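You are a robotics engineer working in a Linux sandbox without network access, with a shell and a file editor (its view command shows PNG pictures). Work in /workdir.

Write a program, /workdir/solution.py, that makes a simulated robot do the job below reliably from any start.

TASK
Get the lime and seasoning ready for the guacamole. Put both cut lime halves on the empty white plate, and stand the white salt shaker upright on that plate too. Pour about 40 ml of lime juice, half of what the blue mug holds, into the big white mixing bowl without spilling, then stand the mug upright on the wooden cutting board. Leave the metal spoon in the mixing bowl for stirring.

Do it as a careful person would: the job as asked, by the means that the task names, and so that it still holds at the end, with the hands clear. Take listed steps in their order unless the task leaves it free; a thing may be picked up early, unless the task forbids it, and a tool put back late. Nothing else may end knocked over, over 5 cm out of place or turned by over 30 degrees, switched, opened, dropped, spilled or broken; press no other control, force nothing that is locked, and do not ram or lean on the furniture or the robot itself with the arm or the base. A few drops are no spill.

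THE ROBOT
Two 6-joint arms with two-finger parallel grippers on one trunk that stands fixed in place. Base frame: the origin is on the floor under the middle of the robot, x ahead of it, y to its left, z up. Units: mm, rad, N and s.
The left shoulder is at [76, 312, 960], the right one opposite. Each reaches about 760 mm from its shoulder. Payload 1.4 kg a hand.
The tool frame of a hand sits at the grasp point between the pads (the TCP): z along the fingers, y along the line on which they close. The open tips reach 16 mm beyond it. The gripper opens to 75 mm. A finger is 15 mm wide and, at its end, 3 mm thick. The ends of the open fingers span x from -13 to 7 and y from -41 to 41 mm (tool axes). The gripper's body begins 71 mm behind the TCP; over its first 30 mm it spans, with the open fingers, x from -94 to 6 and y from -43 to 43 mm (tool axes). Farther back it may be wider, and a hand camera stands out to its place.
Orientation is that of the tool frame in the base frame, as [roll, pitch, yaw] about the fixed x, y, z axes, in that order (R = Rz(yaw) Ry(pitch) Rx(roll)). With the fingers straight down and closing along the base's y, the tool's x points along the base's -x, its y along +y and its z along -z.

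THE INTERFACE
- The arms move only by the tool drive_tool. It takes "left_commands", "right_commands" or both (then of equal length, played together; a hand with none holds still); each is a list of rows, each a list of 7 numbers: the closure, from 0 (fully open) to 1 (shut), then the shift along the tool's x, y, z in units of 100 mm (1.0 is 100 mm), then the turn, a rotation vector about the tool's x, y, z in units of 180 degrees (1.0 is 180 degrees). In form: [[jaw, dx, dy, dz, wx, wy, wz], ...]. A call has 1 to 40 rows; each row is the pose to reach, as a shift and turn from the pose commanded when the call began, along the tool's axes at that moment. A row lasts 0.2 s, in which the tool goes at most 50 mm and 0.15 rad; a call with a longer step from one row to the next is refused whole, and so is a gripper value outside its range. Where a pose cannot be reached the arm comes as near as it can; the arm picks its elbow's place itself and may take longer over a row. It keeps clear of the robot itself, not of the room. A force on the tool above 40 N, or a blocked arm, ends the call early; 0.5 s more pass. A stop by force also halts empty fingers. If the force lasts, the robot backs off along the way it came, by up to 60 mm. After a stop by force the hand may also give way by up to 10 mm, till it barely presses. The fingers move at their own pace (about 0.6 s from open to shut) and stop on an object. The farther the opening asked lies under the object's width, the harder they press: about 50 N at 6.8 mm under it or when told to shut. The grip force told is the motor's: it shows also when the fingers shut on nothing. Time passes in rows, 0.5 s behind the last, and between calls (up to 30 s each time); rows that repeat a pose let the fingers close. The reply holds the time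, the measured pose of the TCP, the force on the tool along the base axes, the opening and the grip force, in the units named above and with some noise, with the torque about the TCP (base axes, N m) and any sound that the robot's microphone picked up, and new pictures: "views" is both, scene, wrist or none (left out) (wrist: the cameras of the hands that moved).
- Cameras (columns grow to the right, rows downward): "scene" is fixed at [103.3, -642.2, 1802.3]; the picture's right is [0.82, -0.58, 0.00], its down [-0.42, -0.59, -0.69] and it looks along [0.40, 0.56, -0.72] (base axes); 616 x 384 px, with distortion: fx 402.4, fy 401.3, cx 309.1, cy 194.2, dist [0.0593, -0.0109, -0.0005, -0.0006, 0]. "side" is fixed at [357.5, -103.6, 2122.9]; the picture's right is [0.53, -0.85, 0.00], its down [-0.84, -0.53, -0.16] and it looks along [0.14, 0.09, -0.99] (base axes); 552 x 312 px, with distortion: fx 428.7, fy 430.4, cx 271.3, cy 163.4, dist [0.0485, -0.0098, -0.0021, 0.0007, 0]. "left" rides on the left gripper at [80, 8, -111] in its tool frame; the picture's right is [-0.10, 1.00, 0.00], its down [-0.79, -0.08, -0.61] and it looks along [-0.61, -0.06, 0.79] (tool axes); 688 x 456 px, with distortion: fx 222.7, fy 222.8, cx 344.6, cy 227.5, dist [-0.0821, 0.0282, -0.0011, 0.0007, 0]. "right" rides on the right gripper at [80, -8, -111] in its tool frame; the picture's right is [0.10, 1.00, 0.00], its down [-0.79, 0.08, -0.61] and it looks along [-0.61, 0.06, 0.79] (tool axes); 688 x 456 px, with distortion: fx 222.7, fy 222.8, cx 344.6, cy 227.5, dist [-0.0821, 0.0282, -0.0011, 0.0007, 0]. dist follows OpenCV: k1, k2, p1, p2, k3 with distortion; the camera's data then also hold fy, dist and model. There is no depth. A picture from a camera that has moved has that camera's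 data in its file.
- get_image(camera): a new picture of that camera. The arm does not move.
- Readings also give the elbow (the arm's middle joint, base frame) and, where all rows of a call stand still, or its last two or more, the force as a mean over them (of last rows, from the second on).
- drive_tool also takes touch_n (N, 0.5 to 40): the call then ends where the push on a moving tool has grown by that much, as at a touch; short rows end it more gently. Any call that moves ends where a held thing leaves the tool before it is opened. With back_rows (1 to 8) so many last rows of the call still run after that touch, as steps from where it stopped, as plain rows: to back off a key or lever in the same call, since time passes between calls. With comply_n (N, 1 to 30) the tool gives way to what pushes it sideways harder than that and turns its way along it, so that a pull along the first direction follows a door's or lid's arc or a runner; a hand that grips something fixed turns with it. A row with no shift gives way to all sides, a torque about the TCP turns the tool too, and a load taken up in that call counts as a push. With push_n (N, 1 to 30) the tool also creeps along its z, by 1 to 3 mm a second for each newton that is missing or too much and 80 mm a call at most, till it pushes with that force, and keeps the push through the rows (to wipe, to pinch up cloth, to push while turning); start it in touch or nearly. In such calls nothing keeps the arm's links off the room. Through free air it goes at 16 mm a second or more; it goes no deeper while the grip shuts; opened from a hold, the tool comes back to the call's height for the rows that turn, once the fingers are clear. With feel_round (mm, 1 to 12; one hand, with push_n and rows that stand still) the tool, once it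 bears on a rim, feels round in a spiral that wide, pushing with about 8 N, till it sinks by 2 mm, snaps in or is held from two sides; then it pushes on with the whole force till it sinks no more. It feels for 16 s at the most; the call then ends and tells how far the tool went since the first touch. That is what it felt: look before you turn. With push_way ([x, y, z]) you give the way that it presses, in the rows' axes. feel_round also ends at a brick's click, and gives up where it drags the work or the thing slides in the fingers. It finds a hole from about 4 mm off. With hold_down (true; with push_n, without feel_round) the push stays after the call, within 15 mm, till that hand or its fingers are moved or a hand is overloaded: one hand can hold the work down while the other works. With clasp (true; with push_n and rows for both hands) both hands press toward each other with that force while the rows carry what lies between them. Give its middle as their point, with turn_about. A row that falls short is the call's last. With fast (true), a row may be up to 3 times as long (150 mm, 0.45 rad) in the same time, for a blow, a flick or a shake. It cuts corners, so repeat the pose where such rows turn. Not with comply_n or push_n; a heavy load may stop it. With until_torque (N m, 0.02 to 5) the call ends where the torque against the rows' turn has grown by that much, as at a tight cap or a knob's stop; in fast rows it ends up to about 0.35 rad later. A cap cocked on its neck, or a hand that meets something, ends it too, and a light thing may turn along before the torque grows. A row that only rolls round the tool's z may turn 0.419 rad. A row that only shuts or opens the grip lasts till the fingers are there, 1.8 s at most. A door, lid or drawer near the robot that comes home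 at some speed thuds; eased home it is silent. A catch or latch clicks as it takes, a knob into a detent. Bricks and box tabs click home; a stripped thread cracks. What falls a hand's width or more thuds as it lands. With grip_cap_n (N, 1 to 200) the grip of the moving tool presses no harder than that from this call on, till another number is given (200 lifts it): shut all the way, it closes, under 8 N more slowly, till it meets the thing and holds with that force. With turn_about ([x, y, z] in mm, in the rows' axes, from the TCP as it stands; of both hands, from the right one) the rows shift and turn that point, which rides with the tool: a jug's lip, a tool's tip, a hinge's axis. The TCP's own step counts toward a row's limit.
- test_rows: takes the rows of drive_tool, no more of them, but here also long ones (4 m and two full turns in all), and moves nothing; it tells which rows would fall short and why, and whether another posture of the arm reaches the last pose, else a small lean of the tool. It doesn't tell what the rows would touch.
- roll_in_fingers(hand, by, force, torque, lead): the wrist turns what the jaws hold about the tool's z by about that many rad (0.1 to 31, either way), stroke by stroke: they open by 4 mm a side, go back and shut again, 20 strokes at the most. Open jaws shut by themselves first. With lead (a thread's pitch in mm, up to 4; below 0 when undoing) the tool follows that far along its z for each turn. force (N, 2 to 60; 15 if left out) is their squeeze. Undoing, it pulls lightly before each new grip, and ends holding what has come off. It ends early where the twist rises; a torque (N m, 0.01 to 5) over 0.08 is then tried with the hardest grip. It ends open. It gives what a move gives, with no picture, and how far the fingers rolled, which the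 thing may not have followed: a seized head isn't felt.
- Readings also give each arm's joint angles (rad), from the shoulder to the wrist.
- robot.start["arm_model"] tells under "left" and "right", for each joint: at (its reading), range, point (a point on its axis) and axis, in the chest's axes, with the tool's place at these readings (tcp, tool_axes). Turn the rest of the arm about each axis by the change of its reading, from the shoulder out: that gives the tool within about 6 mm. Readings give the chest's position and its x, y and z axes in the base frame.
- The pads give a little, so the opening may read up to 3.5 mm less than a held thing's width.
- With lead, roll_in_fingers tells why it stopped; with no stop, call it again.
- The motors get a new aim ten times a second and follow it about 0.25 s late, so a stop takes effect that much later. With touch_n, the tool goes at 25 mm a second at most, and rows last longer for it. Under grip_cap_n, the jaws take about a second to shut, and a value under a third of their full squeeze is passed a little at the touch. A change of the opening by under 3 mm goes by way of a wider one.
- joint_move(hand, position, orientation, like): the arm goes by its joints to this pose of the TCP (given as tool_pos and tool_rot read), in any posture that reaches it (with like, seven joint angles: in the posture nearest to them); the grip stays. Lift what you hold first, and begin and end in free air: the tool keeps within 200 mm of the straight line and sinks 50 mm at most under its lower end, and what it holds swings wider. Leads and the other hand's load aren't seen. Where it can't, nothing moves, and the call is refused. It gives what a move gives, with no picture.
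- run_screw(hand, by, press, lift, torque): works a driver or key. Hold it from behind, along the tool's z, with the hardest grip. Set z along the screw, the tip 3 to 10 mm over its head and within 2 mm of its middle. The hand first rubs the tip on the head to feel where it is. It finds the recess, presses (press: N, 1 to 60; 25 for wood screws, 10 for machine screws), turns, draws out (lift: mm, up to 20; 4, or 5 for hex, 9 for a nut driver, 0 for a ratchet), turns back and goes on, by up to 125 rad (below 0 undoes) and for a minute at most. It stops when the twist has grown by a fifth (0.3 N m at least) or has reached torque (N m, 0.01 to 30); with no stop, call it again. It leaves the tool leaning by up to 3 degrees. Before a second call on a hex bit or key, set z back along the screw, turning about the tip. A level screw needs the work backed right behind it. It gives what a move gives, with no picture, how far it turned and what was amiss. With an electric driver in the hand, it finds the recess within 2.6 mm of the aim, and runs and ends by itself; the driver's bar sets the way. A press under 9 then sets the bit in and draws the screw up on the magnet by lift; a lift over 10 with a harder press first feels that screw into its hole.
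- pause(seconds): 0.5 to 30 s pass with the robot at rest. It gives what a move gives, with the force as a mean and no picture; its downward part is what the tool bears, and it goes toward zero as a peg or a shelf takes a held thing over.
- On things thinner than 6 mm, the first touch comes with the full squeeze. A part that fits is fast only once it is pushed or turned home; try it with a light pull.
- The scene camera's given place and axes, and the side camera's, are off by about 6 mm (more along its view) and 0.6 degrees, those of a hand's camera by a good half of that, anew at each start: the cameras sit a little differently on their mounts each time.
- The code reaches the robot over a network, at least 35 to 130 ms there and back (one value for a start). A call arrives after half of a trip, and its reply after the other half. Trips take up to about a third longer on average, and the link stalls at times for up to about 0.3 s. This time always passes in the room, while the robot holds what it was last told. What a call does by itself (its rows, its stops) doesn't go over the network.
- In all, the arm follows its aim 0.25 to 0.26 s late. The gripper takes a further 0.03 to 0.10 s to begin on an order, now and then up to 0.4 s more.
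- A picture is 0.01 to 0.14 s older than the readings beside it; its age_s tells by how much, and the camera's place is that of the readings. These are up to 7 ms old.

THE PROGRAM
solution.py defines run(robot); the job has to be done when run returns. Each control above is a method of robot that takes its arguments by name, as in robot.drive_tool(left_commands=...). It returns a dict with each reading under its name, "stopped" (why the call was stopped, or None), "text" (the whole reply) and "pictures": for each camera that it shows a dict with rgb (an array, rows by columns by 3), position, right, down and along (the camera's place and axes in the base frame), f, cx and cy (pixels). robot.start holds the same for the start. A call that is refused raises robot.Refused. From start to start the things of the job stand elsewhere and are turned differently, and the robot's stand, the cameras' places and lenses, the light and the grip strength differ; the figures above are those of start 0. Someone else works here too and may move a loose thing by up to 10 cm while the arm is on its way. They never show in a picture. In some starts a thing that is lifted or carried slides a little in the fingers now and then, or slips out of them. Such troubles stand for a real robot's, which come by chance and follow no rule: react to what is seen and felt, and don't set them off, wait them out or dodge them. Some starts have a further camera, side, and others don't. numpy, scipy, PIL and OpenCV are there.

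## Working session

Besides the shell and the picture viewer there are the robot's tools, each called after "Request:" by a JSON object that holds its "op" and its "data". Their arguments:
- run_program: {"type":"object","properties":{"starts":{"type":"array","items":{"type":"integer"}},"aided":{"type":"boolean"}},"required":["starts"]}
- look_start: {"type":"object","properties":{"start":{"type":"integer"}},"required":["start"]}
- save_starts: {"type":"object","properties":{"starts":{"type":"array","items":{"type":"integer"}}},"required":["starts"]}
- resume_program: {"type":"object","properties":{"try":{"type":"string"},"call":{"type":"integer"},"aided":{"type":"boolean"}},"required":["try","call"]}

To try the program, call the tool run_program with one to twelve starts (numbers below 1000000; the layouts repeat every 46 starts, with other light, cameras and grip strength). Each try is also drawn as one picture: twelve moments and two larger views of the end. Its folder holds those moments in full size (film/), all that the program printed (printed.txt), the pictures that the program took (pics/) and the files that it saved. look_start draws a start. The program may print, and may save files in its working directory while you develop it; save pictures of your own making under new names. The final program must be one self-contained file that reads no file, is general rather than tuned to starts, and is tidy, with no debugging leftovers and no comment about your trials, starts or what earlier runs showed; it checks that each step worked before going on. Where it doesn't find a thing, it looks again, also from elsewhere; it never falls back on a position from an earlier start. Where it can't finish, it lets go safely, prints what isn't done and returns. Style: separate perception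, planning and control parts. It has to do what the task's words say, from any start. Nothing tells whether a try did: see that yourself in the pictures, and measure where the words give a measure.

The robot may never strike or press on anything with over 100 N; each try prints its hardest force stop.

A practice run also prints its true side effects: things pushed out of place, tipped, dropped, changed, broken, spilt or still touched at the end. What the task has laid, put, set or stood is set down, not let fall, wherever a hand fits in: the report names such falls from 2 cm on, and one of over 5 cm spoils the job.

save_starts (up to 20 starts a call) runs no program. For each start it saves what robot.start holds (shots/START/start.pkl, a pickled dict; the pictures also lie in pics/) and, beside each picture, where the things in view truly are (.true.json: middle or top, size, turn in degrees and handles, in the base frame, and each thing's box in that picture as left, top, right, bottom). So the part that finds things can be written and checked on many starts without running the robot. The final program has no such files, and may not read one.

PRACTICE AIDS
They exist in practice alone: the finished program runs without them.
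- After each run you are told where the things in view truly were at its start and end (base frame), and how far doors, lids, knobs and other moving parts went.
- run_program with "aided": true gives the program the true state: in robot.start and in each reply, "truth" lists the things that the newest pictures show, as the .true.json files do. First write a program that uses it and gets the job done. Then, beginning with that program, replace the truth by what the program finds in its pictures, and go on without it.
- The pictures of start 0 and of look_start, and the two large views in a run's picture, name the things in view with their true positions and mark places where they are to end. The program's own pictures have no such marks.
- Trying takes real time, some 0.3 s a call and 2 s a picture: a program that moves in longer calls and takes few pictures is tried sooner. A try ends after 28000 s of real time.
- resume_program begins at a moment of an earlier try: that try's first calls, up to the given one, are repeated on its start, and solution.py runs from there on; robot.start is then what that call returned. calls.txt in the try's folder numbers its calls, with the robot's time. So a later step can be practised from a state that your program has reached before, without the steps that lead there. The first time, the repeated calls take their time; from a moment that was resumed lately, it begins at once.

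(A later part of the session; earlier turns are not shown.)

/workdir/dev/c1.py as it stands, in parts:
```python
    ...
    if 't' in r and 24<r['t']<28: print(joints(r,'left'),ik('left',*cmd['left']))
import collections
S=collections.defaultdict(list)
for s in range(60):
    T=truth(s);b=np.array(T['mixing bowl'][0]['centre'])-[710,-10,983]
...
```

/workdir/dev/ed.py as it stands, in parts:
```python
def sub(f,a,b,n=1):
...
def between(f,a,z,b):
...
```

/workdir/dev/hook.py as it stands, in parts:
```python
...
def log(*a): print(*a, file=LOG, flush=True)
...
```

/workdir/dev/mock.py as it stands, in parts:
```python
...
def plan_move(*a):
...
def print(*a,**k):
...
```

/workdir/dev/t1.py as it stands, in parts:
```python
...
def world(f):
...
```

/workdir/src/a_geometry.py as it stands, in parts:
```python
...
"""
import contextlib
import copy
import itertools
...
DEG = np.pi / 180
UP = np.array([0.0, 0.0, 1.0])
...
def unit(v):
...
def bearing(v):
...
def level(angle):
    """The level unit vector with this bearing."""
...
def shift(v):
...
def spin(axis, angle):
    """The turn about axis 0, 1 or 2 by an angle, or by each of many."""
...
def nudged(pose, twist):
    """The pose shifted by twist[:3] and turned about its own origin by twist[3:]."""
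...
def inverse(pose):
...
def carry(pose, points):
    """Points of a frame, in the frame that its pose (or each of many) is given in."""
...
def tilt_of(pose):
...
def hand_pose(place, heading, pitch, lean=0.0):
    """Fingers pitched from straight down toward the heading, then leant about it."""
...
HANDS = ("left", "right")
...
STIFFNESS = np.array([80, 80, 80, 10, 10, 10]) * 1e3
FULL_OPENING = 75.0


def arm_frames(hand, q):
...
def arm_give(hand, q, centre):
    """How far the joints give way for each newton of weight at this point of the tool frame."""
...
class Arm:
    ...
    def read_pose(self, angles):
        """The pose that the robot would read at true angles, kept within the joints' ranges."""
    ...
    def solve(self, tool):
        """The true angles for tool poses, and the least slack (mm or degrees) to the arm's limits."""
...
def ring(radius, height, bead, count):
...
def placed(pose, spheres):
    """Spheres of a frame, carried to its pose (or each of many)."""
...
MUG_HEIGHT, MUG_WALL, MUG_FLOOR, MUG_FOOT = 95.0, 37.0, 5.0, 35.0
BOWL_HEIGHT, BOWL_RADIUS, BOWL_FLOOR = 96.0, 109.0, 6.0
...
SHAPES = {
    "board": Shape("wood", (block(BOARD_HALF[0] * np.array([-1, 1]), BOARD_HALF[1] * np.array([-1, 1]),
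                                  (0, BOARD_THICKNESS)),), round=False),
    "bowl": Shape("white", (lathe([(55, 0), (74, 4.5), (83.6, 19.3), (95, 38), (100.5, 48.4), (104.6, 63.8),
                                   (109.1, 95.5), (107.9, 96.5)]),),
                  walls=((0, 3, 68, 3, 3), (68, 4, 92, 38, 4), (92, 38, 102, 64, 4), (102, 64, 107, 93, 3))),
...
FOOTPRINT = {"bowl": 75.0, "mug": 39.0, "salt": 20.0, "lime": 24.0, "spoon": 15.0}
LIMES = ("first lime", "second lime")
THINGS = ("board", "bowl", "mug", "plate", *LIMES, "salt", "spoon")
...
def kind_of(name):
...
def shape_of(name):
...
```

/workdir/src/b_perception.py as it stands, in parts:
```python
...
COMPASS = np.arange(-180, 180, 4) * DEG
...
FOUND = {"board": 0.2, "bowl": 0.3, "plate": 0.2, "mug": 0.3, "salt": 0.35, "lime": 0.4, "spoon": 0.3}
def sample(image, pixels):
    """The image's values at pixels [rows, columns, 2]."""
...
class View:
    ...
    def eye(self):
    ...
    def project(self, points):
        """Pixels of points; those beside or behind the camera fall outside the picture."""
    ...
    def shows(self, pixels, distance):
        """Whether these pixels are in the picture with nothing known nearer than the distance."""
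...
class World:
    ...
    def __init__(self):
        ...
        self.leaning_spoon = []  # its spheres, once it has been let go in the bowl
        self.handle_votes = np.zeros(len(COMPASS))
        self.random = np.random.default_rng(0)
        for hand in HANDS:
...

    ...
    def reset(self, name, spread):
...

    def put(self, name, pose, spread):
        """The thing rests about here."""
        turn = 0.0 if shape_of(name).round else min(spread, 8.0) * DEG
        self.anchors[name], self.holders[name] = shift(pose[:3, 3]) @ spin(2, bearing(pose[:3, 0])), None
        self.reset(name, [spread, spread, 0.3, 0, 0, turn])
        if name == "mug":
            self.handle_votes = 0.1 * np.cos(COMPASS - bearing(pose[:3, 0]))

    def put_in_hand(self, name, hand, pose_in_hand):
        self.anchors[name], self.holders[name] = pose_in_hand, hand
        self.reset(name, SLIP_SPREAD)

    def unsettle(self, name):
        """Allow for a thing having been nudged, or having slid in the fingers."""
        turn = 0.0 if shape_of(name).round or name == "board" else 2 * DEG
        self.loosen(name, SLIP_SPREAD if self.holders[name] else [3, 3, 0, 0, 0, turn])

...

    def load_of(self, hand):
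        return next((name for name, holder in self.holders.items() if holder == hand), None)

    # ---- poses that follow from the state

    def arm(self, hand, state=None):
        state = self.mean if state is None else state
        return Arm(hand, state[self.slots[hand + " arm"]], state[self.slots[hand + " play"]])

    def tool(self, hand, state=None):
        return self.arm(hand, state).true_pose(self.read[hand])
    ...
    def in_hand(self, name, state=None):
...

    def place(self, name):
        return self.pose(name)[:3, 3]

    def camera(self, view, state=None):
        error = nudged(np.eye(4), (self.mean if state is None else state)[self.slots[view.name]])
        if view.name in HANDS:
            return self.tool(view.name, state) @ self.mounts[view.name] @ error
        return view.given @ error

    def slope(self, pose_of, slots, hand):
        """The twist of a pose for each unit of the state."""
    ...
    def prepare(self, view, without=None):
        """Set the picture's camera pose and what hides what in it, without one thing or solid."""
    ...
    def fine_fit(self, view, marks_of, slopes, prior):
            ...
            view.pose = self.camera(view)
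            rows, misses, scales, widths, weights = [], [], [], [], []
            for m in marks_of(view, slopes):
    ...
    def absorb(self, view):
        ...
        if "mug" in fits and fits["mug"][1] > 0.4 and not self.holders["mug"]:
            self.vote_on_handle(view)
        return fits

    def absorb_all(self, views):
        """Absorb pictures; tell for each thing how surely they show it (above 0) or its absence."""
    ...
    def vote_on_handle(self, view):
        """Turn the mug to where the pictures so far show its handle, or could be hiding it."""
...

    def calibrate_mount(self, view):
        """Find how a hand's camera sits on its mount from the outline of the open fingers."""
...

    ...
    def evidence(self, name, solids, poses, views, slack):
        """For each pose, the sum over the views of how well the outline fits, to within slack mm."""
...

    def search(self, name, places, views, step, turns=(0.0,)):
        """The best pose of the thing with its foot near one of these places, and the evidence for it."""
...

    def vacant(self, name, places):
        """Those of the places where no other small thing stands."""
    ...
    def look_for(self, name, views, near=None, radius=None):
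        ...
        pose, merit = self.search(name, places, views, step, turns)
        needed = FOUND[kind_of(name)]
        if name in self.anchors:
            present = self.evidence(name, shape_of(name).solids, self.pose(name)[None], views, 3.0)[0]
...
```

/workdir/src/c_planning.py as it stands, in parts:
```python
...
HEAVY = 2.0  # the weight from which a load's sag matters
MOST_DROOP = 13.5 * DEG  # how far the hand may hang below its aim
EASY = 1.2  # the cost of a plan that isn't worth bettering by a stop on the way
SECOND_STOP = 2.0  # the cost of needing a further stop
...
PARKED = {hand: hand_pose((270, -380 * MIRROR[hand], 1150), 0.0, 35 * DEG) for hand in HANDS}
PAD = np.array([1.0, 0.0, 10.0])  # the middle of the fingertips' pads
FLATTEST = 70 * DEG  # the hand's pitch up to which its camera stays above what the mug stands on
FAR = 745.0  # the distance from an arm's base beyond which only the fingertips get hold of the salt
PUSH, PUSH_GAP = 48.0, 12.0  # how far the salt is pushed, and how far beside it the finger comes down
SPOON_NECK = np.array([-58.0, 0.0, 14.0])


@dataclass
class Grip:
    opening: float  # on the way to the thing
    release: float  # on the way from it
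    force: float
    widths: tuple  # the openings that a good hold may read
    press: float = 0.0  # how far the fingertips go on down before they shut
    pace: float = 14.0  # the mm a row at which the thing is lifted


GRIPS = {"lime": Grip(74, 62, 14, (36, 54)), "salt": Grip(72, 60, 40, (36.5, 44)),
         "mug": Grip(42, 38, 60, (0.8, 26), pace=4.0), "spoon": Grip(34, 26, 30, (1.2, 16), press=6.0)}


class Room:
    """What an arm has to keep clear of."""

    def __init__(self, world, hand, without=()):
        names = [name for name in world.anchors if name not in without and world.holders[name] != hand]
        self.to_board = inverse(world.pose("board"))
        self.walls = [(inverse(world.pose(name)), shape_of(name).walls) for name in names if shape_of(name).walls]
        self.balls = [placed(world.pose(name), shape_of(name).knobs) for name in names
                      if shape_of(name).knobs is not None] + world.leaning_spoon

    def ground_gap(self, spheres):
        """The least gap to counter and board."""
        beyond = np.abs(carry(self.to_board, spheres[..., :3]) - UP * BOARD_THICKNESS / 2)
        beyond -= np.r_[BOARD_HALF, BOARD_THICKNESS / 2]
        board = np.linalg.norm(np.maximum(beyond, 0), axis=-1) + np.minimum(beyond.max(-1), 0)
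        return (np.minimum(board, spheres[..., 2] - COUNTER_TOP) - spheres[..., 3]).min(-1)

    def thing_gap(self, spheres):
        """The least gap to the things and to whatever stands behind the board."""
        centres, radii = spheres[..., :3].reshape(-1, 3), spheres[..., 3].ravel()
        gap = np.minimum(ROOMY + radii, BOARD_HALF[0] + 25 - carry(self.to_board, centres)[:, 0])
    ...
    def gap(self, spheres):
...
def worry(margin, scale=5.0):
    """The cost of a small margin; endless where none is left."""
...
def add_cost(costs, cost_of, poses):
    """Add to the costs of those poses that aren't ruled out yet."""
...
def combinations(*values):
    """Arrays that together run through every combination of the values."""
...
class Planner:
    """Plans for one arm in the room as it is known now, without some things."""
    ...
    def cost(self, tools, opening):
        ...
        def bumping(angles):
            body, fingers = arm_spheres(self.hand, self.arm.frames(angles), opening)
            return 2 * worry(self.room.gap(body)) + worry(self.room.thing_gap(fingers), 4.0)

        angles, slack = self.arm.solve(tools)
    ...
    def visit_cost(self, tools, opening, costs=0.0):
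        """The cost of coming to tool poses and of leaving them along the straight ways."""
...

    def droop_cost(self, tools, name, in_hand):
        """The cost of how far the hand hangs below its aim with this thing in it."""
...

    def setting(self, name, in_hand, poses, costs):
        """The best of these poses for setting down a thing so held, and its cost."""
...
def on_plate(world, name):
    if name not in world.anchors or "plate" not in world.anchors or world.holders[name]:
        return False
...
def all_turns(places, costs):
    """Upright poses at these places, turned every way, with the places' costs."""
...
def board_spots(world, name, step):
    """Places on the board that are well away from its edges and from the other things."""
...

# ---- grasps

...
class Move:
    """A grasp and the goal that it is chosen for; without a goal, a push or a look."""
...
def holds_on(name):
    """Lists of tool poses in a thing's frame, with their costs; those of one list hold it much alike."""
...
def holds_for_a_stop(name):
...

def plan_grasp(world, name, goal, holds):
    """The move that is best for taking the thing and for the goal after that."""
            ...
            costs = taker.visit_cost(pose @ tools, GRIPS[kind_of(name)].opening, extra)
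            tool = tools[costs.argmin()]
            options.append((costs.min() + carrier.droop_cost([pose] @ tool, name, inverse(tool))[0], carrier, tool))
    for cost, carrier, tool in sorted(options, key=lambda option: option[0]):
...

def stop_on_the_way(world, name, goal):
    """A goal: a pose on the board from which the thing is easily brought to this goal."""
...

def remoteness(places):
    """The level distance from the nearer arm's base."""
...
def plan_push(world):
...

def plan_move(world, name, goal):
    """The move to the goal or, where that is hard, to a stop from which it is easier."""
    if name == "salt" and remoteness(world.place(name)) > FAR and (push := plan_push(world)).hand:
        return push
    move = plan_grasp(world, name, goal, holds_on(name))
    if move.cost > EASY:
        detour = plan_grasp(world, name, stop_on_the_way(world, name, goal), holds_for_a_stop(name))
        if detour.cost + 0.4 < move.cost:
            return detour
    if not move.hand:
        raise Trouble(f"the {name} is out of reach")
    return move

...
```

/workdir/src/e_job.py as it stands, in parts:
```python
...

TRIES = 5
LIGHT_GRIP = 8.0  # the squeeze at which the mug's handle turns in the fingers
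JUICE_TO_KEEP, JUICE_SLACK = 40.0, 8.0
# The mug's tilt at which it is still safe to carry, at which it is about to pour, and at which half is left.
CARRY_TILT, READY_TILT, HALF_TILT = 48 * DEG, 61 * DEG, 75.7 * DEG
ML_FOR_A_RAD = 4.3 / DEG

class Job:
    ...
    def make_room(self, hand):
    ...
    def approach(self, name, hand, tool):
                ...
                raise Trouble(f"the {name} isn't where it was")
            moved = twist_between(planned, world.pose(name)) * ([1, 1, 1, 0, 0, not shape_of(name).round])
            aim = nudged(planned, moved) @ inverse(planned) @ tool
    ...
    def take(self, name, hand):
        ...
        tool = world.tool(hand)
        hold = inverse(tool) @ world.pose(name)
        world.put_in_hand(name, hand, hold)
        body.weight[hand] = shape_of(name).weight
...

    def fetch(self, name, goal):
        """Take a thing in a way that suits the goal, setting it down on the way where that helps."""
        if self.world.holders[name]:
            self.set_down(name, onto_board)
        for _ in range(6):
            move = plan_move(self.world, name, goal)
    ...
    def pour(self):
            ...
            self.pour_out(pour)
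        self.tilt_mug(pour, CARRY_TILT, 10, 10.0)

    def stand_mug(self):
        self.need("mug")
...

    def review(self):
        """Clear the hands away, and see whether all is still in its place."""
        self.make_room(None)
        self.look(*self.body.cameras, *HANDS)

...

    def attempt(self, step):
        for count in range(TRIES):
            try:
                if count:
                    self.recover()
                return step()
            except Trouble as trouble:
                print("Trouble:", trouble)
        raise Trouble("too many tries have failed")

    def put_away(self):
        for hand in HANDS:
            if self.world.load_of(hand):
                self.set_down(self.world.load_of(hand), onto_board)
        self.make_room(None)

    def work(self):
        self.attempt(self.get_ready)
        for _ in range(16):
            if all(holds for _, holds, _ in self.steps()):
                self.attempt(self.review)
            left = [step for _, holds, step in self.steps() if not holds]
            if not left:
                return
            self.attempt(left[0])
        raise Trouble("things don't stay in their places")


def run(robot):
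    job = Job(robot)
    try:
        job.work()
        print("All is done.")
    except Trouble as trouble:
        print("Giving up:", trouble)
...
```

View /workdir/dev/m.png

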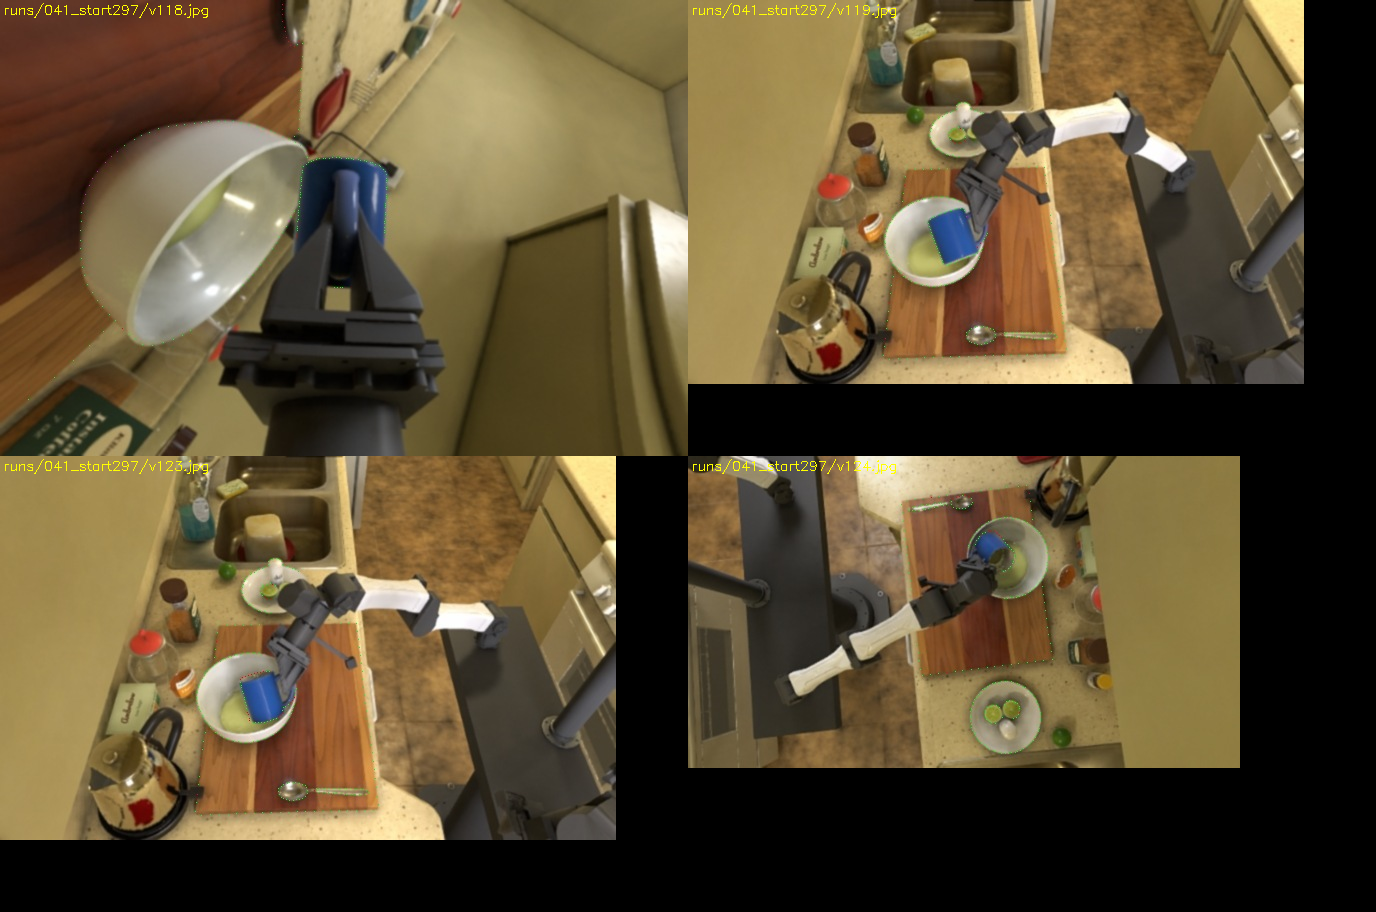

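```bash
cd /workdir; cat dev/ed.py; cat dev/mock.py; cp -r src /workdir/dev/src_041; cat dev/build.sh
```

```text
def sub(f,a,b,n=1):
    f={'a':'src/a_geometry.py','b':'src/b_perception.py','c':'src/c_planning.py','d':'src/d_control.py','e':'src/e_job.py'}.get(f,f)
    f=f if f.startswith('/') else '/workdir/'+f
    s=open(f).read();assert s.count(a)>=1,(f,a);open(f,'w').write(s.replace(a,b,n))
def between(f,a,z,b):
    f={'a':'src/a_geometry.py','b':'src/b_perception.py','c':'src/c_planning.py','d':'src/d_control.py','e':'src/e_job.py'}.get(f,f)
    f=f if f.startswith('/') else '/workdir/'+f
    s=open(f).read();i=s.index(a);j=s.index(z,i) if z else len(s);open(f,'w').write(s[:i]+b+s[j:])
exec(open('/workdir/dev/lib.py').read())
import traceback,os
MOUNT={h:inverse(rpose(start(0),h))@camera_pose(start(0)['pictures'][h]) for h in HANDS}
def desc(h,t):
    z=t[:3,2];return f"{h[0]} p{np.arccos(-z[2])/DEG:.0f} h{wrap(bearing(t[:3,1])-np.pi/2-bearing(t[:3,3]-ARM_BASE[h]))/DEG:.0f}"
N=[0];LAST=[0];_pm=plan_move
def plan_move(*a):
    LAST[0]=_pm(*a);return LAST[0]
class MB(Body):
    def __init__(s,w):
        s.world=w;w.mounts=MOUNT
        for h in HANDS:w.note_arm(h,PARKED[h],75.)
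        s.weight=dict.fromkeys(HANDS,0.);s.cameras=['scene'];w.scene_eye=np.array(start(N[0])['pictures']['scene']['position'])
    def follow(s,h,path,pace,keep_bias=False):s.world.note_arm(h,s.world.arm(h).read_pose(path[-1]),s.world.opening[h])
    def weigh(s,h):pass
    def correct_aim(s,h):pass
    def wait(s,t):pass
    def picture(s,c):pass
    def settle(s,*a):pass
    def open(s,h,o):s.world.opening[h]=o
    def squeeze(s,h,f):s.world.opening[h]={14:48,40:40,60:13,30:11,8:13}[f] if not s.world.load_of(h) else 11;return s.world.opening[h]
class MJ(Job):
    def __init__(s,n):
        Job.__init__.__globals__['Body']=lambda r,w:MB(w)
        N[0]=n;Job.__init__(s,None);s.out=[];s.views=[None]*3
        for h in HANDS:s.world.mean[s.world.slots[h+' arm'][3]]=float(os.environ.get('OFF',0))*DEG;s.world.note_arm(h,s.world.arm(h).read_pose(s.world.arm(h).solve(PARKED[h])[0]),75.)
        for k,p in truth(n).items():s.world.put(k,p,1.)
    def look(s,*a,**k):return True
    def take(s,n,h):
        m=LAST[0];s.out.append(f"{n[:3]}{'' if m.goal.__name__!='<lambda>' else '*'} {m.cost:.1f} {desc(m.hand,m.tool)}");Job.take(s,n,h)
    def pour_out(s,p):
        h=s.world.holders['mug'];t=p.pose(75*DEG)@inverse(s.world.in_hand('mug'));pl=Planner(s.world,h);s.out[-1]+=f" POUR sw{pl.arm.solve(t)[0][4]/DEG-90:.0f} droop{np.log(pl.droop_cost(t[None],'mug',s.world.in_hand('mug'))[0])*1.2+13.5:.1f} cam{wrap(p.way-bearing(s.world.scene_eye-p.lip))/DEG:.0f}"
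    def lower(s,n,*a):
        p=Job.lower(s,n,*a);h=s.world.holders[n];s.out[-1]+=' > '+desc(h,s.world.tool(h))+(f' s{np.arcsin(-p[2,0])/DEG:.0f} roll{s.world.angles(h)[5]/DEG:.0f}' if n=='spoon' else '');return p
World.spoon_in_bowl=lambda w,v:1.
print0=print
def print(*a,**k):
    if not str(a[0]).startswith('juice'):print0(*a,**k)
World.juice=lambda w,v:(40. ,1.)
if __name__=='__main__':
  for n in eval(sys.argv[1]):
    j=MJ(n);w=j.world;t0=time.process_time()
    steps=[(lambda k=k:j.put_on_plate(k)) for k in sorted(LIMES,key=lambda k:w.place(k)[0])+['salt']]+[j.pour,j.stand_mug,j.lay_spoon,lambda:[j.park(h) for h in HANDS]]
    if len(sys.argv)>2:
        for k,o in zip(LIMES+('salt',),([43,0,6],[-20,38,6],[-10,-20,6])):
            if not (k=='salt' and sys.argv[2]=='salt'):w.put(k,shift(w.place('plate')+o),1.)
        steps={'mug':steps[3:],'salt':steps[2:3],'pour':steps[3:5]}[sys.argv[2]]
    for st in steps:
        try:st()
        except Trouble as e:
            j.out.append('!!'+str(e)+' @'+'/'.join(f.name for f in traceback.extract_tb(e.__traceback__)[1:]))
            for h in HANDS:
                if w.load_of(h):w.forget(w.load_of(h))
                w.note_arm(h,PARKED[h],75.)
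    print(n,f'{time.process_time()-t0:.0f}s',' | '.join(j.out),flush=True)
#!/bin/bash
# build.sh [dev files appended]
cd /workdir; cat src/*.py "$@" > solution.py
```

```bash
cd /workdir; export OMP_NUM_THREADS=1 OPENBLAS_NUM_THREADS=1; nproc; sed -n 1,30p dev/lib.py; (for k in 0 1 2 3; do python dev/mock.py "range($k,46,4)" pour > /tmp/before_$k.txt 2>&1 & done; wait); cat /tmp/before_?.txt | sort -n | cut -c1-170 | head -50
```

```text
1
import glob,pickle,json,time,sys
for f in sorted(glob.glob('/workdir/src/*.py')):exec(compile(open(f).read(),f,'exec'))
sys.path.insert(0,'/workdir/dev')
from mont import mont
np.set_printoptions(precision=1,suppress=True,linewidth=200)
def start(s): return pickle.load(open(f'/workdir/shots/{s}/start.pkl','rb'))
def rpose(r,h):
    p=shift(r[h+'_tool_pos']);p[:3,:3]=Rotation.from_euler('xyz',r[h+'_tool_rot']).as_matrix();return p
def true_things(L):
    K={'cutting board':'board','mixing bowl':'bowl','side plate':'plate','salt shaker':'salt','mug':'mug','lime half':'lime','spoon':'spoon'};T={}
    L=sorted({(t['name'],tuple(t['centre'])):t for t in L if 'centre' in t and t['name'] in K}.items())
    for _,t in L:
        k=K[t['name']];yaw=float(t['yaw'])*DEG;p=np.r_[np.array(t['centre'][:2],float),t['foot_top_z'][0]]
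        if k=='lime':k=LIMES[LIMES[0] in T]
        if k=='mug':p=p-19*level(yaw)
        if k=='spoon':p=p+63*level(yaw)
        if k=='board':yaw=1*DEG
        T[k]=shift(p)@spin(2,yaw if k in('mug','spoon','board') else 0)
    if 'board' not in T and 'bowl' in T:T['board']=shift(T['bowl'][:3,3]+[-86,-30,-20])@spin(2,DEG)
    return T
def truth(s): return true_things([t for f in glob.glob(f'/workdir/shots/{s}/pics/*.true.json') for t in json.load(open(f))['things']])
def draw(w,v,k=2):
    im=cv2.resize(np.uint8(np.clip(v.rgb[...,::-1],0,255)),None,fx=k,fy=k,interpolation=cv2.INTER_CUBIC)
    w.prepare(v);z=np.zeros((6,len(w.mean)))
    for m in w.thing_marks(v,{n:z for n in list(w.anchors)+['camera']}):
        px,st=v.trace(m.points,m.normals);sc=np.linalg.norm(st,axis=1);miss,step=v.find_edges(m.colour,px,unit(st),np.clip(2*sc,3,7))
        for a,o,s,c in zip(px,miss,step,sc):cv2.circle(im,tuple(((a+.5)*k).astype(int)),1,(255,0,255) if s<.1 else (0,255,0) if abs(o)<max(1.5,1.8*c) else (0,0,255),-1)
    return im
0 13s mug* 1.2 r p40 h-29 > r p40 h24 | mug 1.2 l p55 h-16 POUR sw17 droop7.5 cam-3 > l p55 h1
1 12s mug* 1.6 l p55 h-59 > l p55 h41 | mug 0.7 l p50 h-49 POUR sw23 droop7.2 cam-8 > l p50 h4
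2 12s mug 1.5 l p60 h-64 POUR sw11 droop7.8 cam8 > l p60 h1
3 13s mug 1.3 l p55 h-39 POUR sw17 droop7.5 cam2 > l p55 h1
4 9s mug* 1.0 l p40 h43 > l p40 h-25 | mug 0.9 l p50 h52 POUR sw-22 droop7.3 cam-1 > l p50 h-1
5 4s mug 1.1 r p55 h-32 POUR sw-15 droop7.6 cam57 > r p55 h-0
6 2s mug 1.2 l p55 h-4 POUR sw17 droop7.5 cam-1 > l p55 h1
7 13s mug* 1.1 l p40 h18 > l p40 h-16 | mug 1.1 r p55 h33 POUR sw-15 droop7.6 cam66 > r p55 h-0
8 4s mug 1.0 r p55 h-37 POUR sw-15 droop7.6 cam33 > r p55 h-0
9 26s mug* 1.7 l p40 h46 > l p40 h-38 | mug* 1.1 l p40 h29 > l p40 h-38 | mug 1.0 l p50 h61 POUR sw-21 droop7.3 cam-14 > l p50 h-3
10 3s mug 0.9 l p50 h36 POUR sw-21 droop7.3 cam-37 > l p50 h-3
11 23s mug* 2.4 l p40 h6 > l p40 h-36 | mug* 1.9 r p40 h33 > r p40 h-38 | mug 1.6 l p60 h26 POUR sw20 droop7.4 cam-8 > l p60 h2
12 12s mug 1.3 l p55 h-46 POUR sw-15 droop7.6 cam-29 > l p55 h1
13 10s mug 1.4 l p55 h-51 POUR sw-15 droop7.6 cam-40 > l p55 h1
14 20s mug* 1.2 r p40 h-22 > r p40 h20 | mug 1.2 l p55 h-28 POUR sw17 droop7.5 cam-12 > l p55 h1
15 12s mug* 0.5 l p40 h32 > l p40 h-29 | mug 0.5 l p40 h30 POUR sw21 droop7.1 cam-1 > l p40 h-3
16 3s mug 1.1 r p55 h37 POUR sw-15 droop7.6 cam60 > r p55 h-0
17 2s mug 1.1 r p55 h54 POUR sw-15 droop7.6 cam44 > r p55 h-0
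18 11s mug* 0.5 l p40 h-45 > l p40 h32 | mug 0.5 l p40 h-36 POUR sw21 droop7.1 cam-11 > l p40 h2
19 11s mug* 1.1 l p40 h9 > l p40 h-14 | mug 1.0 r p55 h41 POUR sw17 droop7.5 cam8 > r p55 h-0
20 15s mug* 2.0 l p50 h-30 > l p50 h28 | mug 1.7 r p55 h-38 POUR sw-27 droop7.0 cam68 > r p55 h-2
21 3s mug 1.1 r p55 h48 POUR sw-15 droop7.6 cam35 > r p55 h-0
22 3s mug 0.7 l p40 h-56 POUR sw-8 droop7.5 cam-38 > l p40 h2
23 2s mug 0.6 l p40 h-47 POUR sw21 droop7.1 cam-11 > l p40 h4
24 11s mug* 0.7 l p40 h-26 > l p40 h36 | mug 0.7 l p50 h-24 POUR sw-8 droop7.7 cam-36 > l p50 h4
25 12s mug* 1.9 r p55 h57 > r p55 h-47 | mug 1.1 r p55 h51 POUR sw-15 droop7.6 cam34 > r p55 h-0
26 3s mug 0.9 l p40 h69 POUR sw-22 droop7.0 cam17 > l p40 h-3
27 9s mug* 0.5 l p40 h20 > l p40 h-27 | mug 0.6 l p40 h25 POUR sw-21 droop7.1 cam-31 > l p40 h-3
28 14s mug* 1.0 r p40 h29 > r p40 h-30 | mug 1.0 r p55 h21 POUR sw17 droop7.5 cam18 > r p55 h-0
29 3s mug 1.1 r p55 h43 POUR sw-15 droop7.6 cam62 > r p55 h-0
30 11s mug* 1.1 l p40 h24 > l p40 h-43 | mug 1.1 r p55 h48 POUR sw17 droop7.5 cam2 > r p55 h-0
31 14s mug 1.4 l p55 h-56 POUR sw-15 droop7.6 cam-20 > l p55 h1
32 6s mug 2.6 r p66 h43 POUR sw-14 droop7.7 cam45 > r p66 h3
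33 13s mug* 1.0 r p40 h15 > r p40 h-30 | mug 1.0 r p55 h21 POUR sw17 droop7.5 cam9 > r p55 h-0
34 3s mug 0.7 l p50 h-40 POUR sw-8 droop7.7 cam-20 > l p50 h4
35 3s mug 0.6 l p50 h8 POUR sw22 droop7.2 cam-14 > l p50 h-3
36 3s mug 0.5 l p40 h4 POUR sw21 droop7.1 cam-13 > l p40 h2
37 3s mug 0.6 l p50 h-6 POUR sw-9 droop7.7 cam-48 > l p50 h4
38 4s mug 1.0 r p55 h-18 POUR sw17 droop7.5 cam33 > r p55 h-0
39 10s mug* 0.6 l p40 h24 > l p40 h-25 | mug 0.7 l p50 h18 POUR sw23 droop7.2 cam-20 > l p50 h4
40 3s mug 0.9 l p40 h-68 POUR sw22 droop7.0 cam-9 > l p40 h3
41 12s mug* 0.9 l p40 h51 > l p40 h-30 | mug 0.7 l p50 h46 POUR sw-8 droop7.7 cam-28 > l p50 h4
42 24s mug* 1.3 l p40 h-38 > l p40 h23 | mug 1.3 l p55 h-46 POUR sw17 droop7.5 cam9 > l p55 h1
43 11s mug* 0.5 l p40 h28 > l p40 h-29 | mug 0.6 l p40 h30 POUR sw5 droop7.6 cam-30 > l p40 h-3
44 13s mug* 1.0 l p40 h42 > l p40 h-25 | mug 0.9 l p50 h52 POUR sw-21 droop7.3 cam-42 > l p50 h-3
45 2s mug 0.8 l p50 h-14 POUR sw23 droop7.2 cam2 > l p50 h-3
```

```bash
cd /workdir/dev && python - <<'E'
from ed import *
# ---- geometry
sub('a','''LIMES = ("first lime", "second lime")''','''ON_ITS_SIDE = shift([-45, 0, 20]) @ spin(1, np.pi / 2)  # the fallen salt, from the ground under its middle
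LIMES = ("first lime", "second lime")''')
# ---- perception
sub('b','''        self.handle_votes = np.zeros(len(COMPASS))
''','''        self.handle_votes, self.end_votes = np.zeros(len(COMPASS)), 0.0
''')
between('b','    def put(self, name, pose, spread):','    def put_in_hand','''    def put(self, name, pose, spread):
        """The thing rests about here, upright or on its side."""
        rest = ON_ITS_SIDE if tilt_of(pose) > 60 * DEG else np.eye(4)
        ground = pose @ inverse(rest)
        self.anchors[name], self.holders[name] = shift(ground[:3, 3]) @ spin(2, bearing(ground[:3, 0])) @ rest, None
        self.reset(name, [spread, spread, 0.3, 0, 0, min(spread, 8.0) * DEG * self.shows_turn(name)])
        if name == "mug":
            self.handle_votes = 0.1 * np.cos(COMPASS - bearing(pose[:3, 0]))
        if name == "salt":
            self.end_votes = 0.0

''')
sub('b','''        turn = 0.0 if shape_of(name).round or name == "board" else 2 * DEG
''','''        turn = 2 * DEG if self.shows_turn(name) and name != "board" else 0.0
''')
sub('b','''    def load_of(self, hand):
        return next((name for name, holder in self.holders.items() if holder == hand), None)
''','''    def load_of(self, hand):
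        return next((name for name, holder in self.holders.items() if holder == hand), None)

    def lies(self, name):
        """Whether the thing rests on its side."""
        return not self.holders[name] and tilt_of(self.anchors[name]) > 60 * DEG

    def shows_turn(self, name):
        return not shape_of(name).round or self.lies(name)
''')
sub('b','''    def place(self, name):
        return self.pose(name)[:3, 3]
''','''    def place(self, name):
        return self.pose(name)[:3, 3]

    def hold(self, name, tool):
        """A thing's pose in fingers that shut at this tool pose; they turn one that lies parallel to themselves."""
        hold = inverse(tool) @ self.pose(name)
        axis = hold[:3, 2]
        turn = -unit(np.cross(axis, [0, 1, 0])) * np.arcsin(axis[1]) * self.lies(name)
        return nudged(shift(PAD), np.r_[0, 0, 0, turn]) @ shift(-PAD) @ hold
''')
sub('b','''            self.vote_on_handle(view)
        return fits''','''            self.vote_on_handle(view)
        if "salt" in fits and fits["salt"][1] > 0.4 and self.lies("salt"):
            self.vote_on_ends(view)
        return fits''')
sub('b','''    def calibrate_mount(self, view):''','''    def blueness_of_foot(self, view):
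        """How much bluer the salt looks near its foot than near its top; a nearer picture counts for more."""
        axis = carry(self.pose("salt"), np.outer([8, 13, 18, 23, 45, 67, 72, 77, 82], UP))
        along, distance = unit(axis[-1] - axis[0]), np.linalg.norm(view.eye - axis[4])
        side = np.cross(along, np.cross(unit(view.eye - axis[4]), along))
        pixels = view.project(axis + FOOTPRINT["salt"] * unit(side))
        blue = np.log(sample(view.rgb, pixels[None])[0] + 6) @ [-1, 0, 1]
        return view.shows(pixels, distance).all() * (blue[:4] - blue[5:]).mean() * np.linalg.norm(side) * 200 / distance

    def vote_on_ends(self, view):
        """Turn the fallen salt end for end where the pictures so far show its bluish foot at the other end."""
        votes = self.end_votes + self.blueness_of_foot(view)
        if votes < 0:
            self.put("salt", self.pose("salt") @ inverse(ON_ITS_SIDE) @ spin(2, np.pi) @ ON_ITS_SIDE, 5.0)
        self.end_votes = abs(votes)

    def calibrate_mount(self, view):''')
between('b','    def search(self, name, places','    def vacant','''    def search(self, name, places, views, step, turns, rest=np.eye(4)):
        """The best pose of the thing where it rests in this way near one of these places, and the evidence for it."""
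        shape = shape_of(name)
        for view in views:
            self.prepare(view, without=name)
        poses = (shift(places)[:, None] @ spin(2, turns)).reshape(-1, 4, 4)
        merit = self.evidence(name, shape.solids[:1], poses @ rest, views, step * 0.7)
        best = poses[np.argsort(-merit)[:40]]
        if len(shape.solids) > 1 or rest is ON_ITS_SIDE:
            best = (best[:, None] @ spin(2, COMPASS)).reshape(-1, 4, 4)
        merit = self.evidence(name, shape.solids, best @ rest, views, step * 0.6)
        return best[merit.argmax()] @ rest, merit.max()

''')
sub('b','''        needed = FOUND[kind_of(name)]
''','''        if name == "salt" and near is not None:
            fallen, proof = self.search(name, places, views, step, np.arange(0, 180, 20) * DEG, ON_ITS_SIDE)
            if proof > merit + 0.1:
                pose, merit = fallen, proof
        needed = FOUND[kind_of(name)]
''')
sub('b',"rows, misses, scales, widths, weights = [], [], [], [], []","rows, misses, widths, weights = [], [], [], []")
# PAD moves to the geometry
sub('c','''PAD = np.array([1.0, 0.0, 10.0])  # the middle of the fingertips' pads
''','')
sub('a','''FULL_OPENING = 75.0
''','''FULL_OPENING = 75.0
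PAD = np.array([1.0, 0.0, 10.0])  # the middle of the fingertips' pads
''')
# ---- planning
sub('c','''            return 2 * worry(self.room.gap(body)) + worry(self.room.thing_gap(fingers), 4.0)
''','''            sunk = np.where(self.room.ground_gap(fingers) < -1, np.inf, 0.0)
            return 2 * worry(self.room.gap(body)) + worry(self.room.thing_gap(fingers), 4.0) + sunk
''')
between('c','    def droop_cost','    def setting','''    def strain(self, tools, name, in_hand):
        """The cost of holding a heavy thing: the hand hangs below its aim, and a stretched arm misjudges the force."""
        if shape_of(name).weight < HEAVY:
            return np.zeros(len(tools))
        angles, slack = self.arm.solve(tools)
        give = arm_give(self.hand, angles, carry(in_hand, [shape_of(name).centre])[0])
        aims = self.arm.read_pose(angles + 0.9 * shape_of(name).weight * give)
        droop = np.arccos(np.clip((np.sum(aims[:, :3, :3] * tools[:, :3, :3], (1, 2)) - 1) / 2, -1, 1))
        return np.exp(np.minimum(droop - MOST_DROOP, 5 * DEG) / (1.2 * DEG)) + 3 * worry(slack, 2.5)

''')
sub('c','droop_cost','strain',9)
sub('c','''    if name not in world.anchors or "plate" not in world.anchors or world.holders[name]:''','''    if name not in world.anchors or "plate" not in world.anchors or world.holders[name] or world.lies(name):''')
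sub('c','''def plan_grasp(world, name, goal, holds):''','''def holds_on_fallen_salt():
    """Holds across the lying salt, near either end and leaning toward either."""
    askew = np.array([0, -10, 10, -20, 20, -30, 30]) * DEG
    return [(inverse(ON_ITS_SIDE) @ hand_pose([along, 0, 15], end + askew, pitch * DEG) @ shift(-PAD),
             (askew / (25 * DEG)) ** 2)
            for end in (0, np.pi) for along in (-25, 25) for pitch in (-40, -25, -10, 5, 20, 32, 43, 52)]


def plan_grasp(world, name, goal, holds):''')
between('c','''            tool = tools[costs.argmin()]
            options''','def stop_on_the_way','''            tool = pose @ tools[costs.argmin()]
            options.append((costs.min() + carrier.strain(tool[None], name, world.hold(name, tool))[0], carrier, tool))
    for cost, carrier, tool in sorted(options, key=lambda option: option[0]):
        if cost < best.cost:
            cost += goal(carrier, name, world.hold(name, tool))[1]
            best = min(best, Move(cost, carrier.hand, tool, goal), key=lambda move: move.cost)
    return best


''')
sub('c','''def remoteness(places):''','''def stop_for_fallen_salt(world):
    """A goal: the salt stands on the board or else lies there so that a hand can lean over its top."""
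    spots = board_spots(world, "salt", 40)
    upright, costs = all_turns(spots, remoteness(spots) / 1000)
    lying, others = upright @ ON_ITS_SIDE, np.full(len(upright), np.inf)
    for hand, (tools, _) in itertools.product(HANDS, holds_on_fallen_salt()):
        if tools[0, 2, 3] > 45 and tools[0, 2, 2] < -0.1:
            visits = Planner(world, hand, ["salt"]).visit_cost(lying @ tools[0], GRIPS["salt"].opening, SECOND_STOP)
            others = np.minimum(others, visits)
    poses, costs = np.vstack([upright, lying]), np.r_[costs, others]
    return lambda planner, name, in_hand: planner.setting(name, in_hand, poses, costs)


def remoteness(places):''')
between('c','def plan_move(world, name, goal):','    if not move.hand:','''def plan_move(world, name, goal):
    """The move to the goal or, where that is hard, to a stop from which it is easier."""
    fallen = world.lies(name)
    if name == "salt" and not fallen and remoteness(world.place(name)) > FAR and (push := plan_push(world)).hand:
        return push
    move = plan_grasp(world, name, goal, holds_on_fallen_salt() if fallen else holds_on(name))
    if move.cost > EASY:
        stop = stop_for_fallen_salt(world) if fallen else stop_on_the_way(world, name, goal)
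        detour = plan_grasp(world, name, stop, holds_on_fallen_salt() if fallen else holds_for_a_stop(name))
        if detour.cost + 0.4 < move.cost:
            return detour
''')
# ---- job
sub('e',"([1, 1, 1, 0, 0, not shape_of(name).round])","[1, 1, 1, 0, 0, world.shows_turn(name)]")
sub('e',"        hold = inverse(tool) @ world.pose(name)\n","        hold = world.hold(name, tool)\n")
sub('e','''        self.tilt_mug(pour, CARRY_TILT, 10, 10.0)

''','''
''')
sub('e','''        if self.world.holders[name]:
            self.set_down(name, onto_board)
        for _ in range(6):''','''        self.empty_hands()
        for _ in range(6):''')
sub('e','''    def fetch(self, name, goal):''','''    def empty_hands(self):
        for hand in HANDS:
            if self.world.load_of(hand):
                self.set_down(self.world.load_of(hand), onto_board)

    def fetch(self, name, goal):''')
between('e','    def attempt(self, step):',None,'''    def attempt(self, step):
        """Do a step and tell whether it went well; if not, get ready for another try."""
        try:
            step()
            return True
        except Trouble as trouble:
            print("Trouble:", trouble)
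        for _ in range(TRIES):
            with contextlib.suppress(Trouble):
                self.recover()
                break
        return False

    def insist(self, step):
        return any(self.attempt(step) for _ in range(TRIES))

    def work(self):
        """Do the steps in their order, each till it holds or its tries are used up."""
        tries = collections.Counter()
        while left := [(aim, step) for aim, holds, step in self.steps() if not holds and tries[aim] < TRIES]:
            aim, step = left[0]
            tries[aim] += 1
            if self.attempt(step) and all(holds for _, holds, _ in self.steps()):
                self.insist(self.review)


def run(robot):
    job = Job(robot)
    if job.insist(job.get_ready):
        job.work()
        job.insist(job.clear_away)
    undone = [aim for aim, holds, _ in job.steps() if not holds]
    print("Not done: " + "; ".join(undone) if undone else "All is done.")
''')
sub('e','''    def review(self):
        """Clear the hands away, and see whether all is still in its place."""
        self.make_room(None)
''','''    def clear_away(self):
        self.empty_hands()
        self.make_room(None)

    def review(self):
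        """Clear the hands away, and see whether all is still in its place."""
        self.clear_away()
''')
sub('e',"TRIES = 5","TRIES = 6")
sub('a',"import contextlib\n","import collections\nimport contextlib\n")
sub('dev/mock.py','droop_cost','strain')
E
cd /workdir; export OMP_NUM_THREADS=1 OPENBLAS_NUM_THREADS=1; awk 'length>120' src/*.py; timeout 570 python dev/mock.py "range(46)" pour > /tmp/after.txt 2>&1; cat /tmp/before_?.txt | sort -n | sed -E 's/ droop[0-9.]+//; s/ [0-9]+s / /' > /tmp/b.txt; sed -E 's/ droop[0-9.]+//; s/ [0-9]+s / /' /tmp/after.txt > /tmp/a.txt; diff /tmp/b.txt /tmp/a.txt | grep '^>' | cut -c1-170
```

```text
> 0 mug* 1.2 r p40 h-29 > r p40 h24 | mug 1.2 l p60 h-16 POUR sw24 cam7 > l p60 h1
> 3 mug 1.3 l p60 h-39 POUR sw24 cam12 > l p60 h1
> 4 mug* 1.1 l p40 h43 > l p40 h-25 | mug 1.0 l p55 h52 POUR sw-16 cam-1 > l p55 h-1
> 6 mug 1.2 l p60 h-4 POUR sw24 cam9 > l p60 h1
> 8 mug 1.1 r p55 h-37 POUR sw-15 cam33 > r p55 h-0
> 9 mug* 1.8 l p40 h46 > l p40 h-38 | mug* 1.2 l p40 h29 > l p40 h-38 | mug 1.1 l p55 h61 POUR sw-15 cam-14 > l p55 h-3
> 10 mug 1.0 l p55 h36 POUR sw-15 cam-37 > l p55 h-3
> 11 mug* 2.5 l p40 h6 > l p40 h-36 | mug* 1.9 r p40 h33 > r p40 h-42 | mug 1.6 l p66 h21 POUR sw17 cam-7 > l p66 h2
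> 12 mug 1.4 l p60 h-46 POUR sw-8 cam-29 > l p60 h1
> 13 mug 1.4 l p60 h-51 POUR sw-8 cam-40 > l p60 h1
> 14 mug* 1.2 r p40 h-22 > r p40 h25 | mug 1.2 l p60 h-25 POUR sw24 cam-2 > l p60 h1
> 17 mug 1.2 r p55 h54 POUR sw-15 cam44 > r p55 h-0
> 19 mug* 1.1 l p40 h9 > l p40 h-14 | mug 1.1 r p55 h41 POUR sw17 cam8 > r p55 h-0
> 20 mug* 2.1 l p50 h-30 > l p50 h40 | mug 1.7 r p60 h-26 POUR sw-19 cam67 > r p60 h-2
> 29 mug 1.2 r p55 h43 POUR sw-15 cam62 > r p55 h-0
> 30 mug* 1.2 l p40 h24 > l p40 h-43 | mug 1.1 r p55 h48 POUR sw17 cam2 > r p55 h-0
> 31 mug 1.4 l p60 h-56 POUR sw-8 cam-20 > l p60 h1
> 32 mug 2.7 r p66 h43 POUR sw-16 cam46 > r p66 h3
> 42 mug* 1.4 l p40 h-38 > l p40 h23 | mug 1.3 l p60 h-46 POUR sw11 cam9 > l p60 h1
> 44 mug* 1.1 l p40 h42 > l p40 h-25 | mug 1.1 l p50 h52 POUR sw-21 cam-42 > l p50 h-3
> 45 mug 0.9 l p55 h-14 POUR sw17 cam2 > l p55 h-3
```

```bash
cd /workdir/dev && python - <<'E'
from ed import *
between('c','@dataclass\nclass Pour:','# ---- grasps','''@dataclass
class Pour:
    """Ways of tilting the mug sideways about its lip; the arrays may hold many."""
    lip: np.ndarray  # the place over which the lip stays, as high as the mug's lowest point
    way: np.ndarray  # the bearing toward which the mug tilts
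    side: np.ndarray  # 1 or -1: the lip is a quarter turn left or right of the handle
    heading: float  # of the arm, which stays drawn back a little till the mug is about to pour

    def __getitem__(self, index):
        return Pour(self.lip[index], self.way[index], self.side[index], self.heading)

    def pose(self, tilt):
        lip = self.lip - np.interp(tilt, (CARRY_TILT, READY_TILT), (30, 0)) * level(self.heading)
        return (shift(lip + MUG_HEIGHT * np.cos(tilt) * UP) @ spin(2, self.way) @ spin(1, tilt)
                @ shift([-MUG_WALL, 0, -MUG_HEIGHT]) @ spin(2, -self.side * np.pi / 2))


def over_bowl(planner, name, in_hand):
    """The mug pours near the bowl's middle, above its rim and toward the scene camera; this tells a Pour."""
    rim = planner.world.place("bowl") + BOWL_HEIGHT * UP
    offsets = np.vstack([[0, 0, 0], ring(25, 0, 0, 6)[:, :3], ring(50, 0, 0, 12)[:, :3]])
    index, height, way, side = combinations(np.arange(len(offsets)), (14, 26), np.arange(30, 170, 10) * DEG, (-1, 1))
    heading = planner.heading(rim)
    pours = Pour(rim + offsets[index] + height[:, None] * UP, heading - side * way, side, heading)
    costs = (np.linalg.norm(offsets[index] + 12 * level(pours.way), axis=1) / 60) ** 4 + height / 150
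    costs += 0.2 * (1 - np.cos(pours.way - bearing(planner.world.scene_eye - rim)))
    for tilt in (HALF_TILT + 4 * DEG, READY_TILT, CARRY_TILT):
        tools = pours.pose(tilt) @ inverse(in_hand)
        add_cost(costs, lambda tools: (planner.cost(tools, 14) + planner.strain(tools, name, in_hand)) / 2, tools)
        add_cost(costs, lambda pours: worry(planner.room.gap(placed(pours.pose(tilt), SHAPES[name].spheres))), pours)
    return pours[costs.argmin()], costs.min()


''')
sub('e','''# The mug's tilt at which it is still safe to carry, at which it is about to pour, and at which half is left.
CARRY_TILT, READY_TILT, HALF_TILT = 48 * DEG, 61 * DEG, 75.7 * DEG
''','')
sub('c','''SPOON_NECK =''','''# The mug's tilt at which it is still safe to carry, at which it is about to pour, and at which half is left.
CARRY_TILT, READY_TILT, HALF_TILT = 48 * DEG, 61 * DEG, 75.7 * DEG
SPOON_NECK =''')
sub('dev/mock.py',"droop{np.log(pl.strain(t[None],'mug',s.world.in_hand('mug'))[0])*1.2+13.5:.1f}","slack{min(pl.arm.solve(p.pose(k*DEG)@inverse(s.world.in_hand('mug')))[1] for k in (48,61,76)):.0f}")
E
cd /workdir; export OMP_NUM_THREADS=1 OPENBLAS_NUM_THREADS=1; awk 'length>120' src/*.py; timeout 570 python dev/mock.py "range(46)" pour > /tmp/after.txt 2>&1; sed -E 's/ [0-9]+s / /; s/ > [lr] p[0-9]+ h-?[0-9]+//g' /tmp/after.txt | cut -c1-120 | paste - - | column -t -s$'\t' | cut -c1-200
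```

```text
bash: column: command not found
```

```bash
sed -E 's/ [0-9]+s / /; s/ > [lr] p[0-9]+ h-?[0-9]+//g; s/ h-?[0-9]+//g; s/mug//g; s/POUR //' /tmp/after.txt | cut -c1-90 | paste - - 
```

```text
0 * 0.7 r p40 |  0.7 l p50 sw23 slack14 cam-3	1 * 1.4 l p55 |  0.7 l p50 sw22 slack26 cam-7
2 * 0.7 l p40 |  0.7 l p50 sw23 slack14 cam8	3  0.8 l p50 sw23 slack14 cam2
4 * 0.8 l p40 |  0.7 l p50 sw-22 slack31 cam-1	5  0.7 r p50 sw-8 slack17 cam47
6  0.7 l p50 sw23 slack14 cam-1	7 * 0.7 l p40 |  0.8 r p50 sw-8 slack17 cam56
8  0.7 r p50 sw-8 slack17 cam23	9 * 1.3 l p40 |  1.1 r p55 sw14 slack15 cam34
10  0.7 l p50 sw-8 slack27 cam-27	11 * 2.0 l p40 | * 1.5 r p40 |  1.2 l p60 sw11 slack18 cam-17
12  0.8 l p50 sw-21 slack14 cam-29	13  0.8 l p50 sw-21 slack14 cam-40
14 * 0.7 r p40 |  0.7 l p50 sw23 slack14 cam-12	15 * 0.4 l p40 |  0.5 l p40 sw21 slack41 cam-1
16  0.8 r p50 sw-8 slack17 cam50	17  0.8 r p50 sw-8 slack17 cam34
18 * 0.5 l p40 |  0.5 l p40 sw21 slack41 cam-11	19 * 0.8 l p40 |  0.7 r p50 sw20 slack19 cam8
20 * 1.4 l p50 |  1.1 r p55 sw-15 slack12 cam59	21  0.7 r p50 sw-8 slack17 cam25
22  0.7 l p40 sw-8 slack39 cam-38	23  0.6 l p40 sw21 slack41 cam-11
24 * 0.6 l p40 |  0.6 l p50 sw-9 slack23 cam-37	25 * 1.6 r p55 |  0.8 r p50 sw-8 slack17 cam24
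26  0.9 l p40 sw-22 slack41 cam17	27 * 0.4 l p40 |  0.5 l p40 sw-8 slack20 cam-22
28 * 0.7 r p40 |  0.7 r p50 sw20 slack19 cam18	29  0.8 r p50 sw-8 slack17 cam52
30 * 0.8 l p40 |  0.7 r p50 sw20 slack19 cam3	31  0.8 l p50 sw-21 slack14 cam-20
32  2.1 r p60 sw-21 slack8 cam45	33 * 0.7 r p40 |  0.7 r p50 sw20 slack19 cam9
34  0.6 l p40 sw-20 slack16 cam-20	35  0.5 l p40 sw21 slack24 cam-24
36  0.5 l p40 sw21 slack41 cam-13	37  0.6 l p40 sw-21 slack16 cam-48
38  0.7 r p50 sw20 slack19 cam33	39 * 0.5 l p40 |  0.6 l p50 sw22 slack26 cam-18
40  0.9 l p40 sw22 slack41 cam-9	41 * 0.8 l p40 |  0.7 l p40 sw-20 slack16 cam-28
42 * 0.8 l p40 |  0.8 l p50 sw23 slack14 cam9	43 * 0.5 l p40 |  0.5 l p40 sw5 slack36 cam-30
44 * 0.8 l p40 |  0.8 l p50 sw-8 slack27 cam-32	45  0.6 l p50 sw7 slack24 cam-8
```

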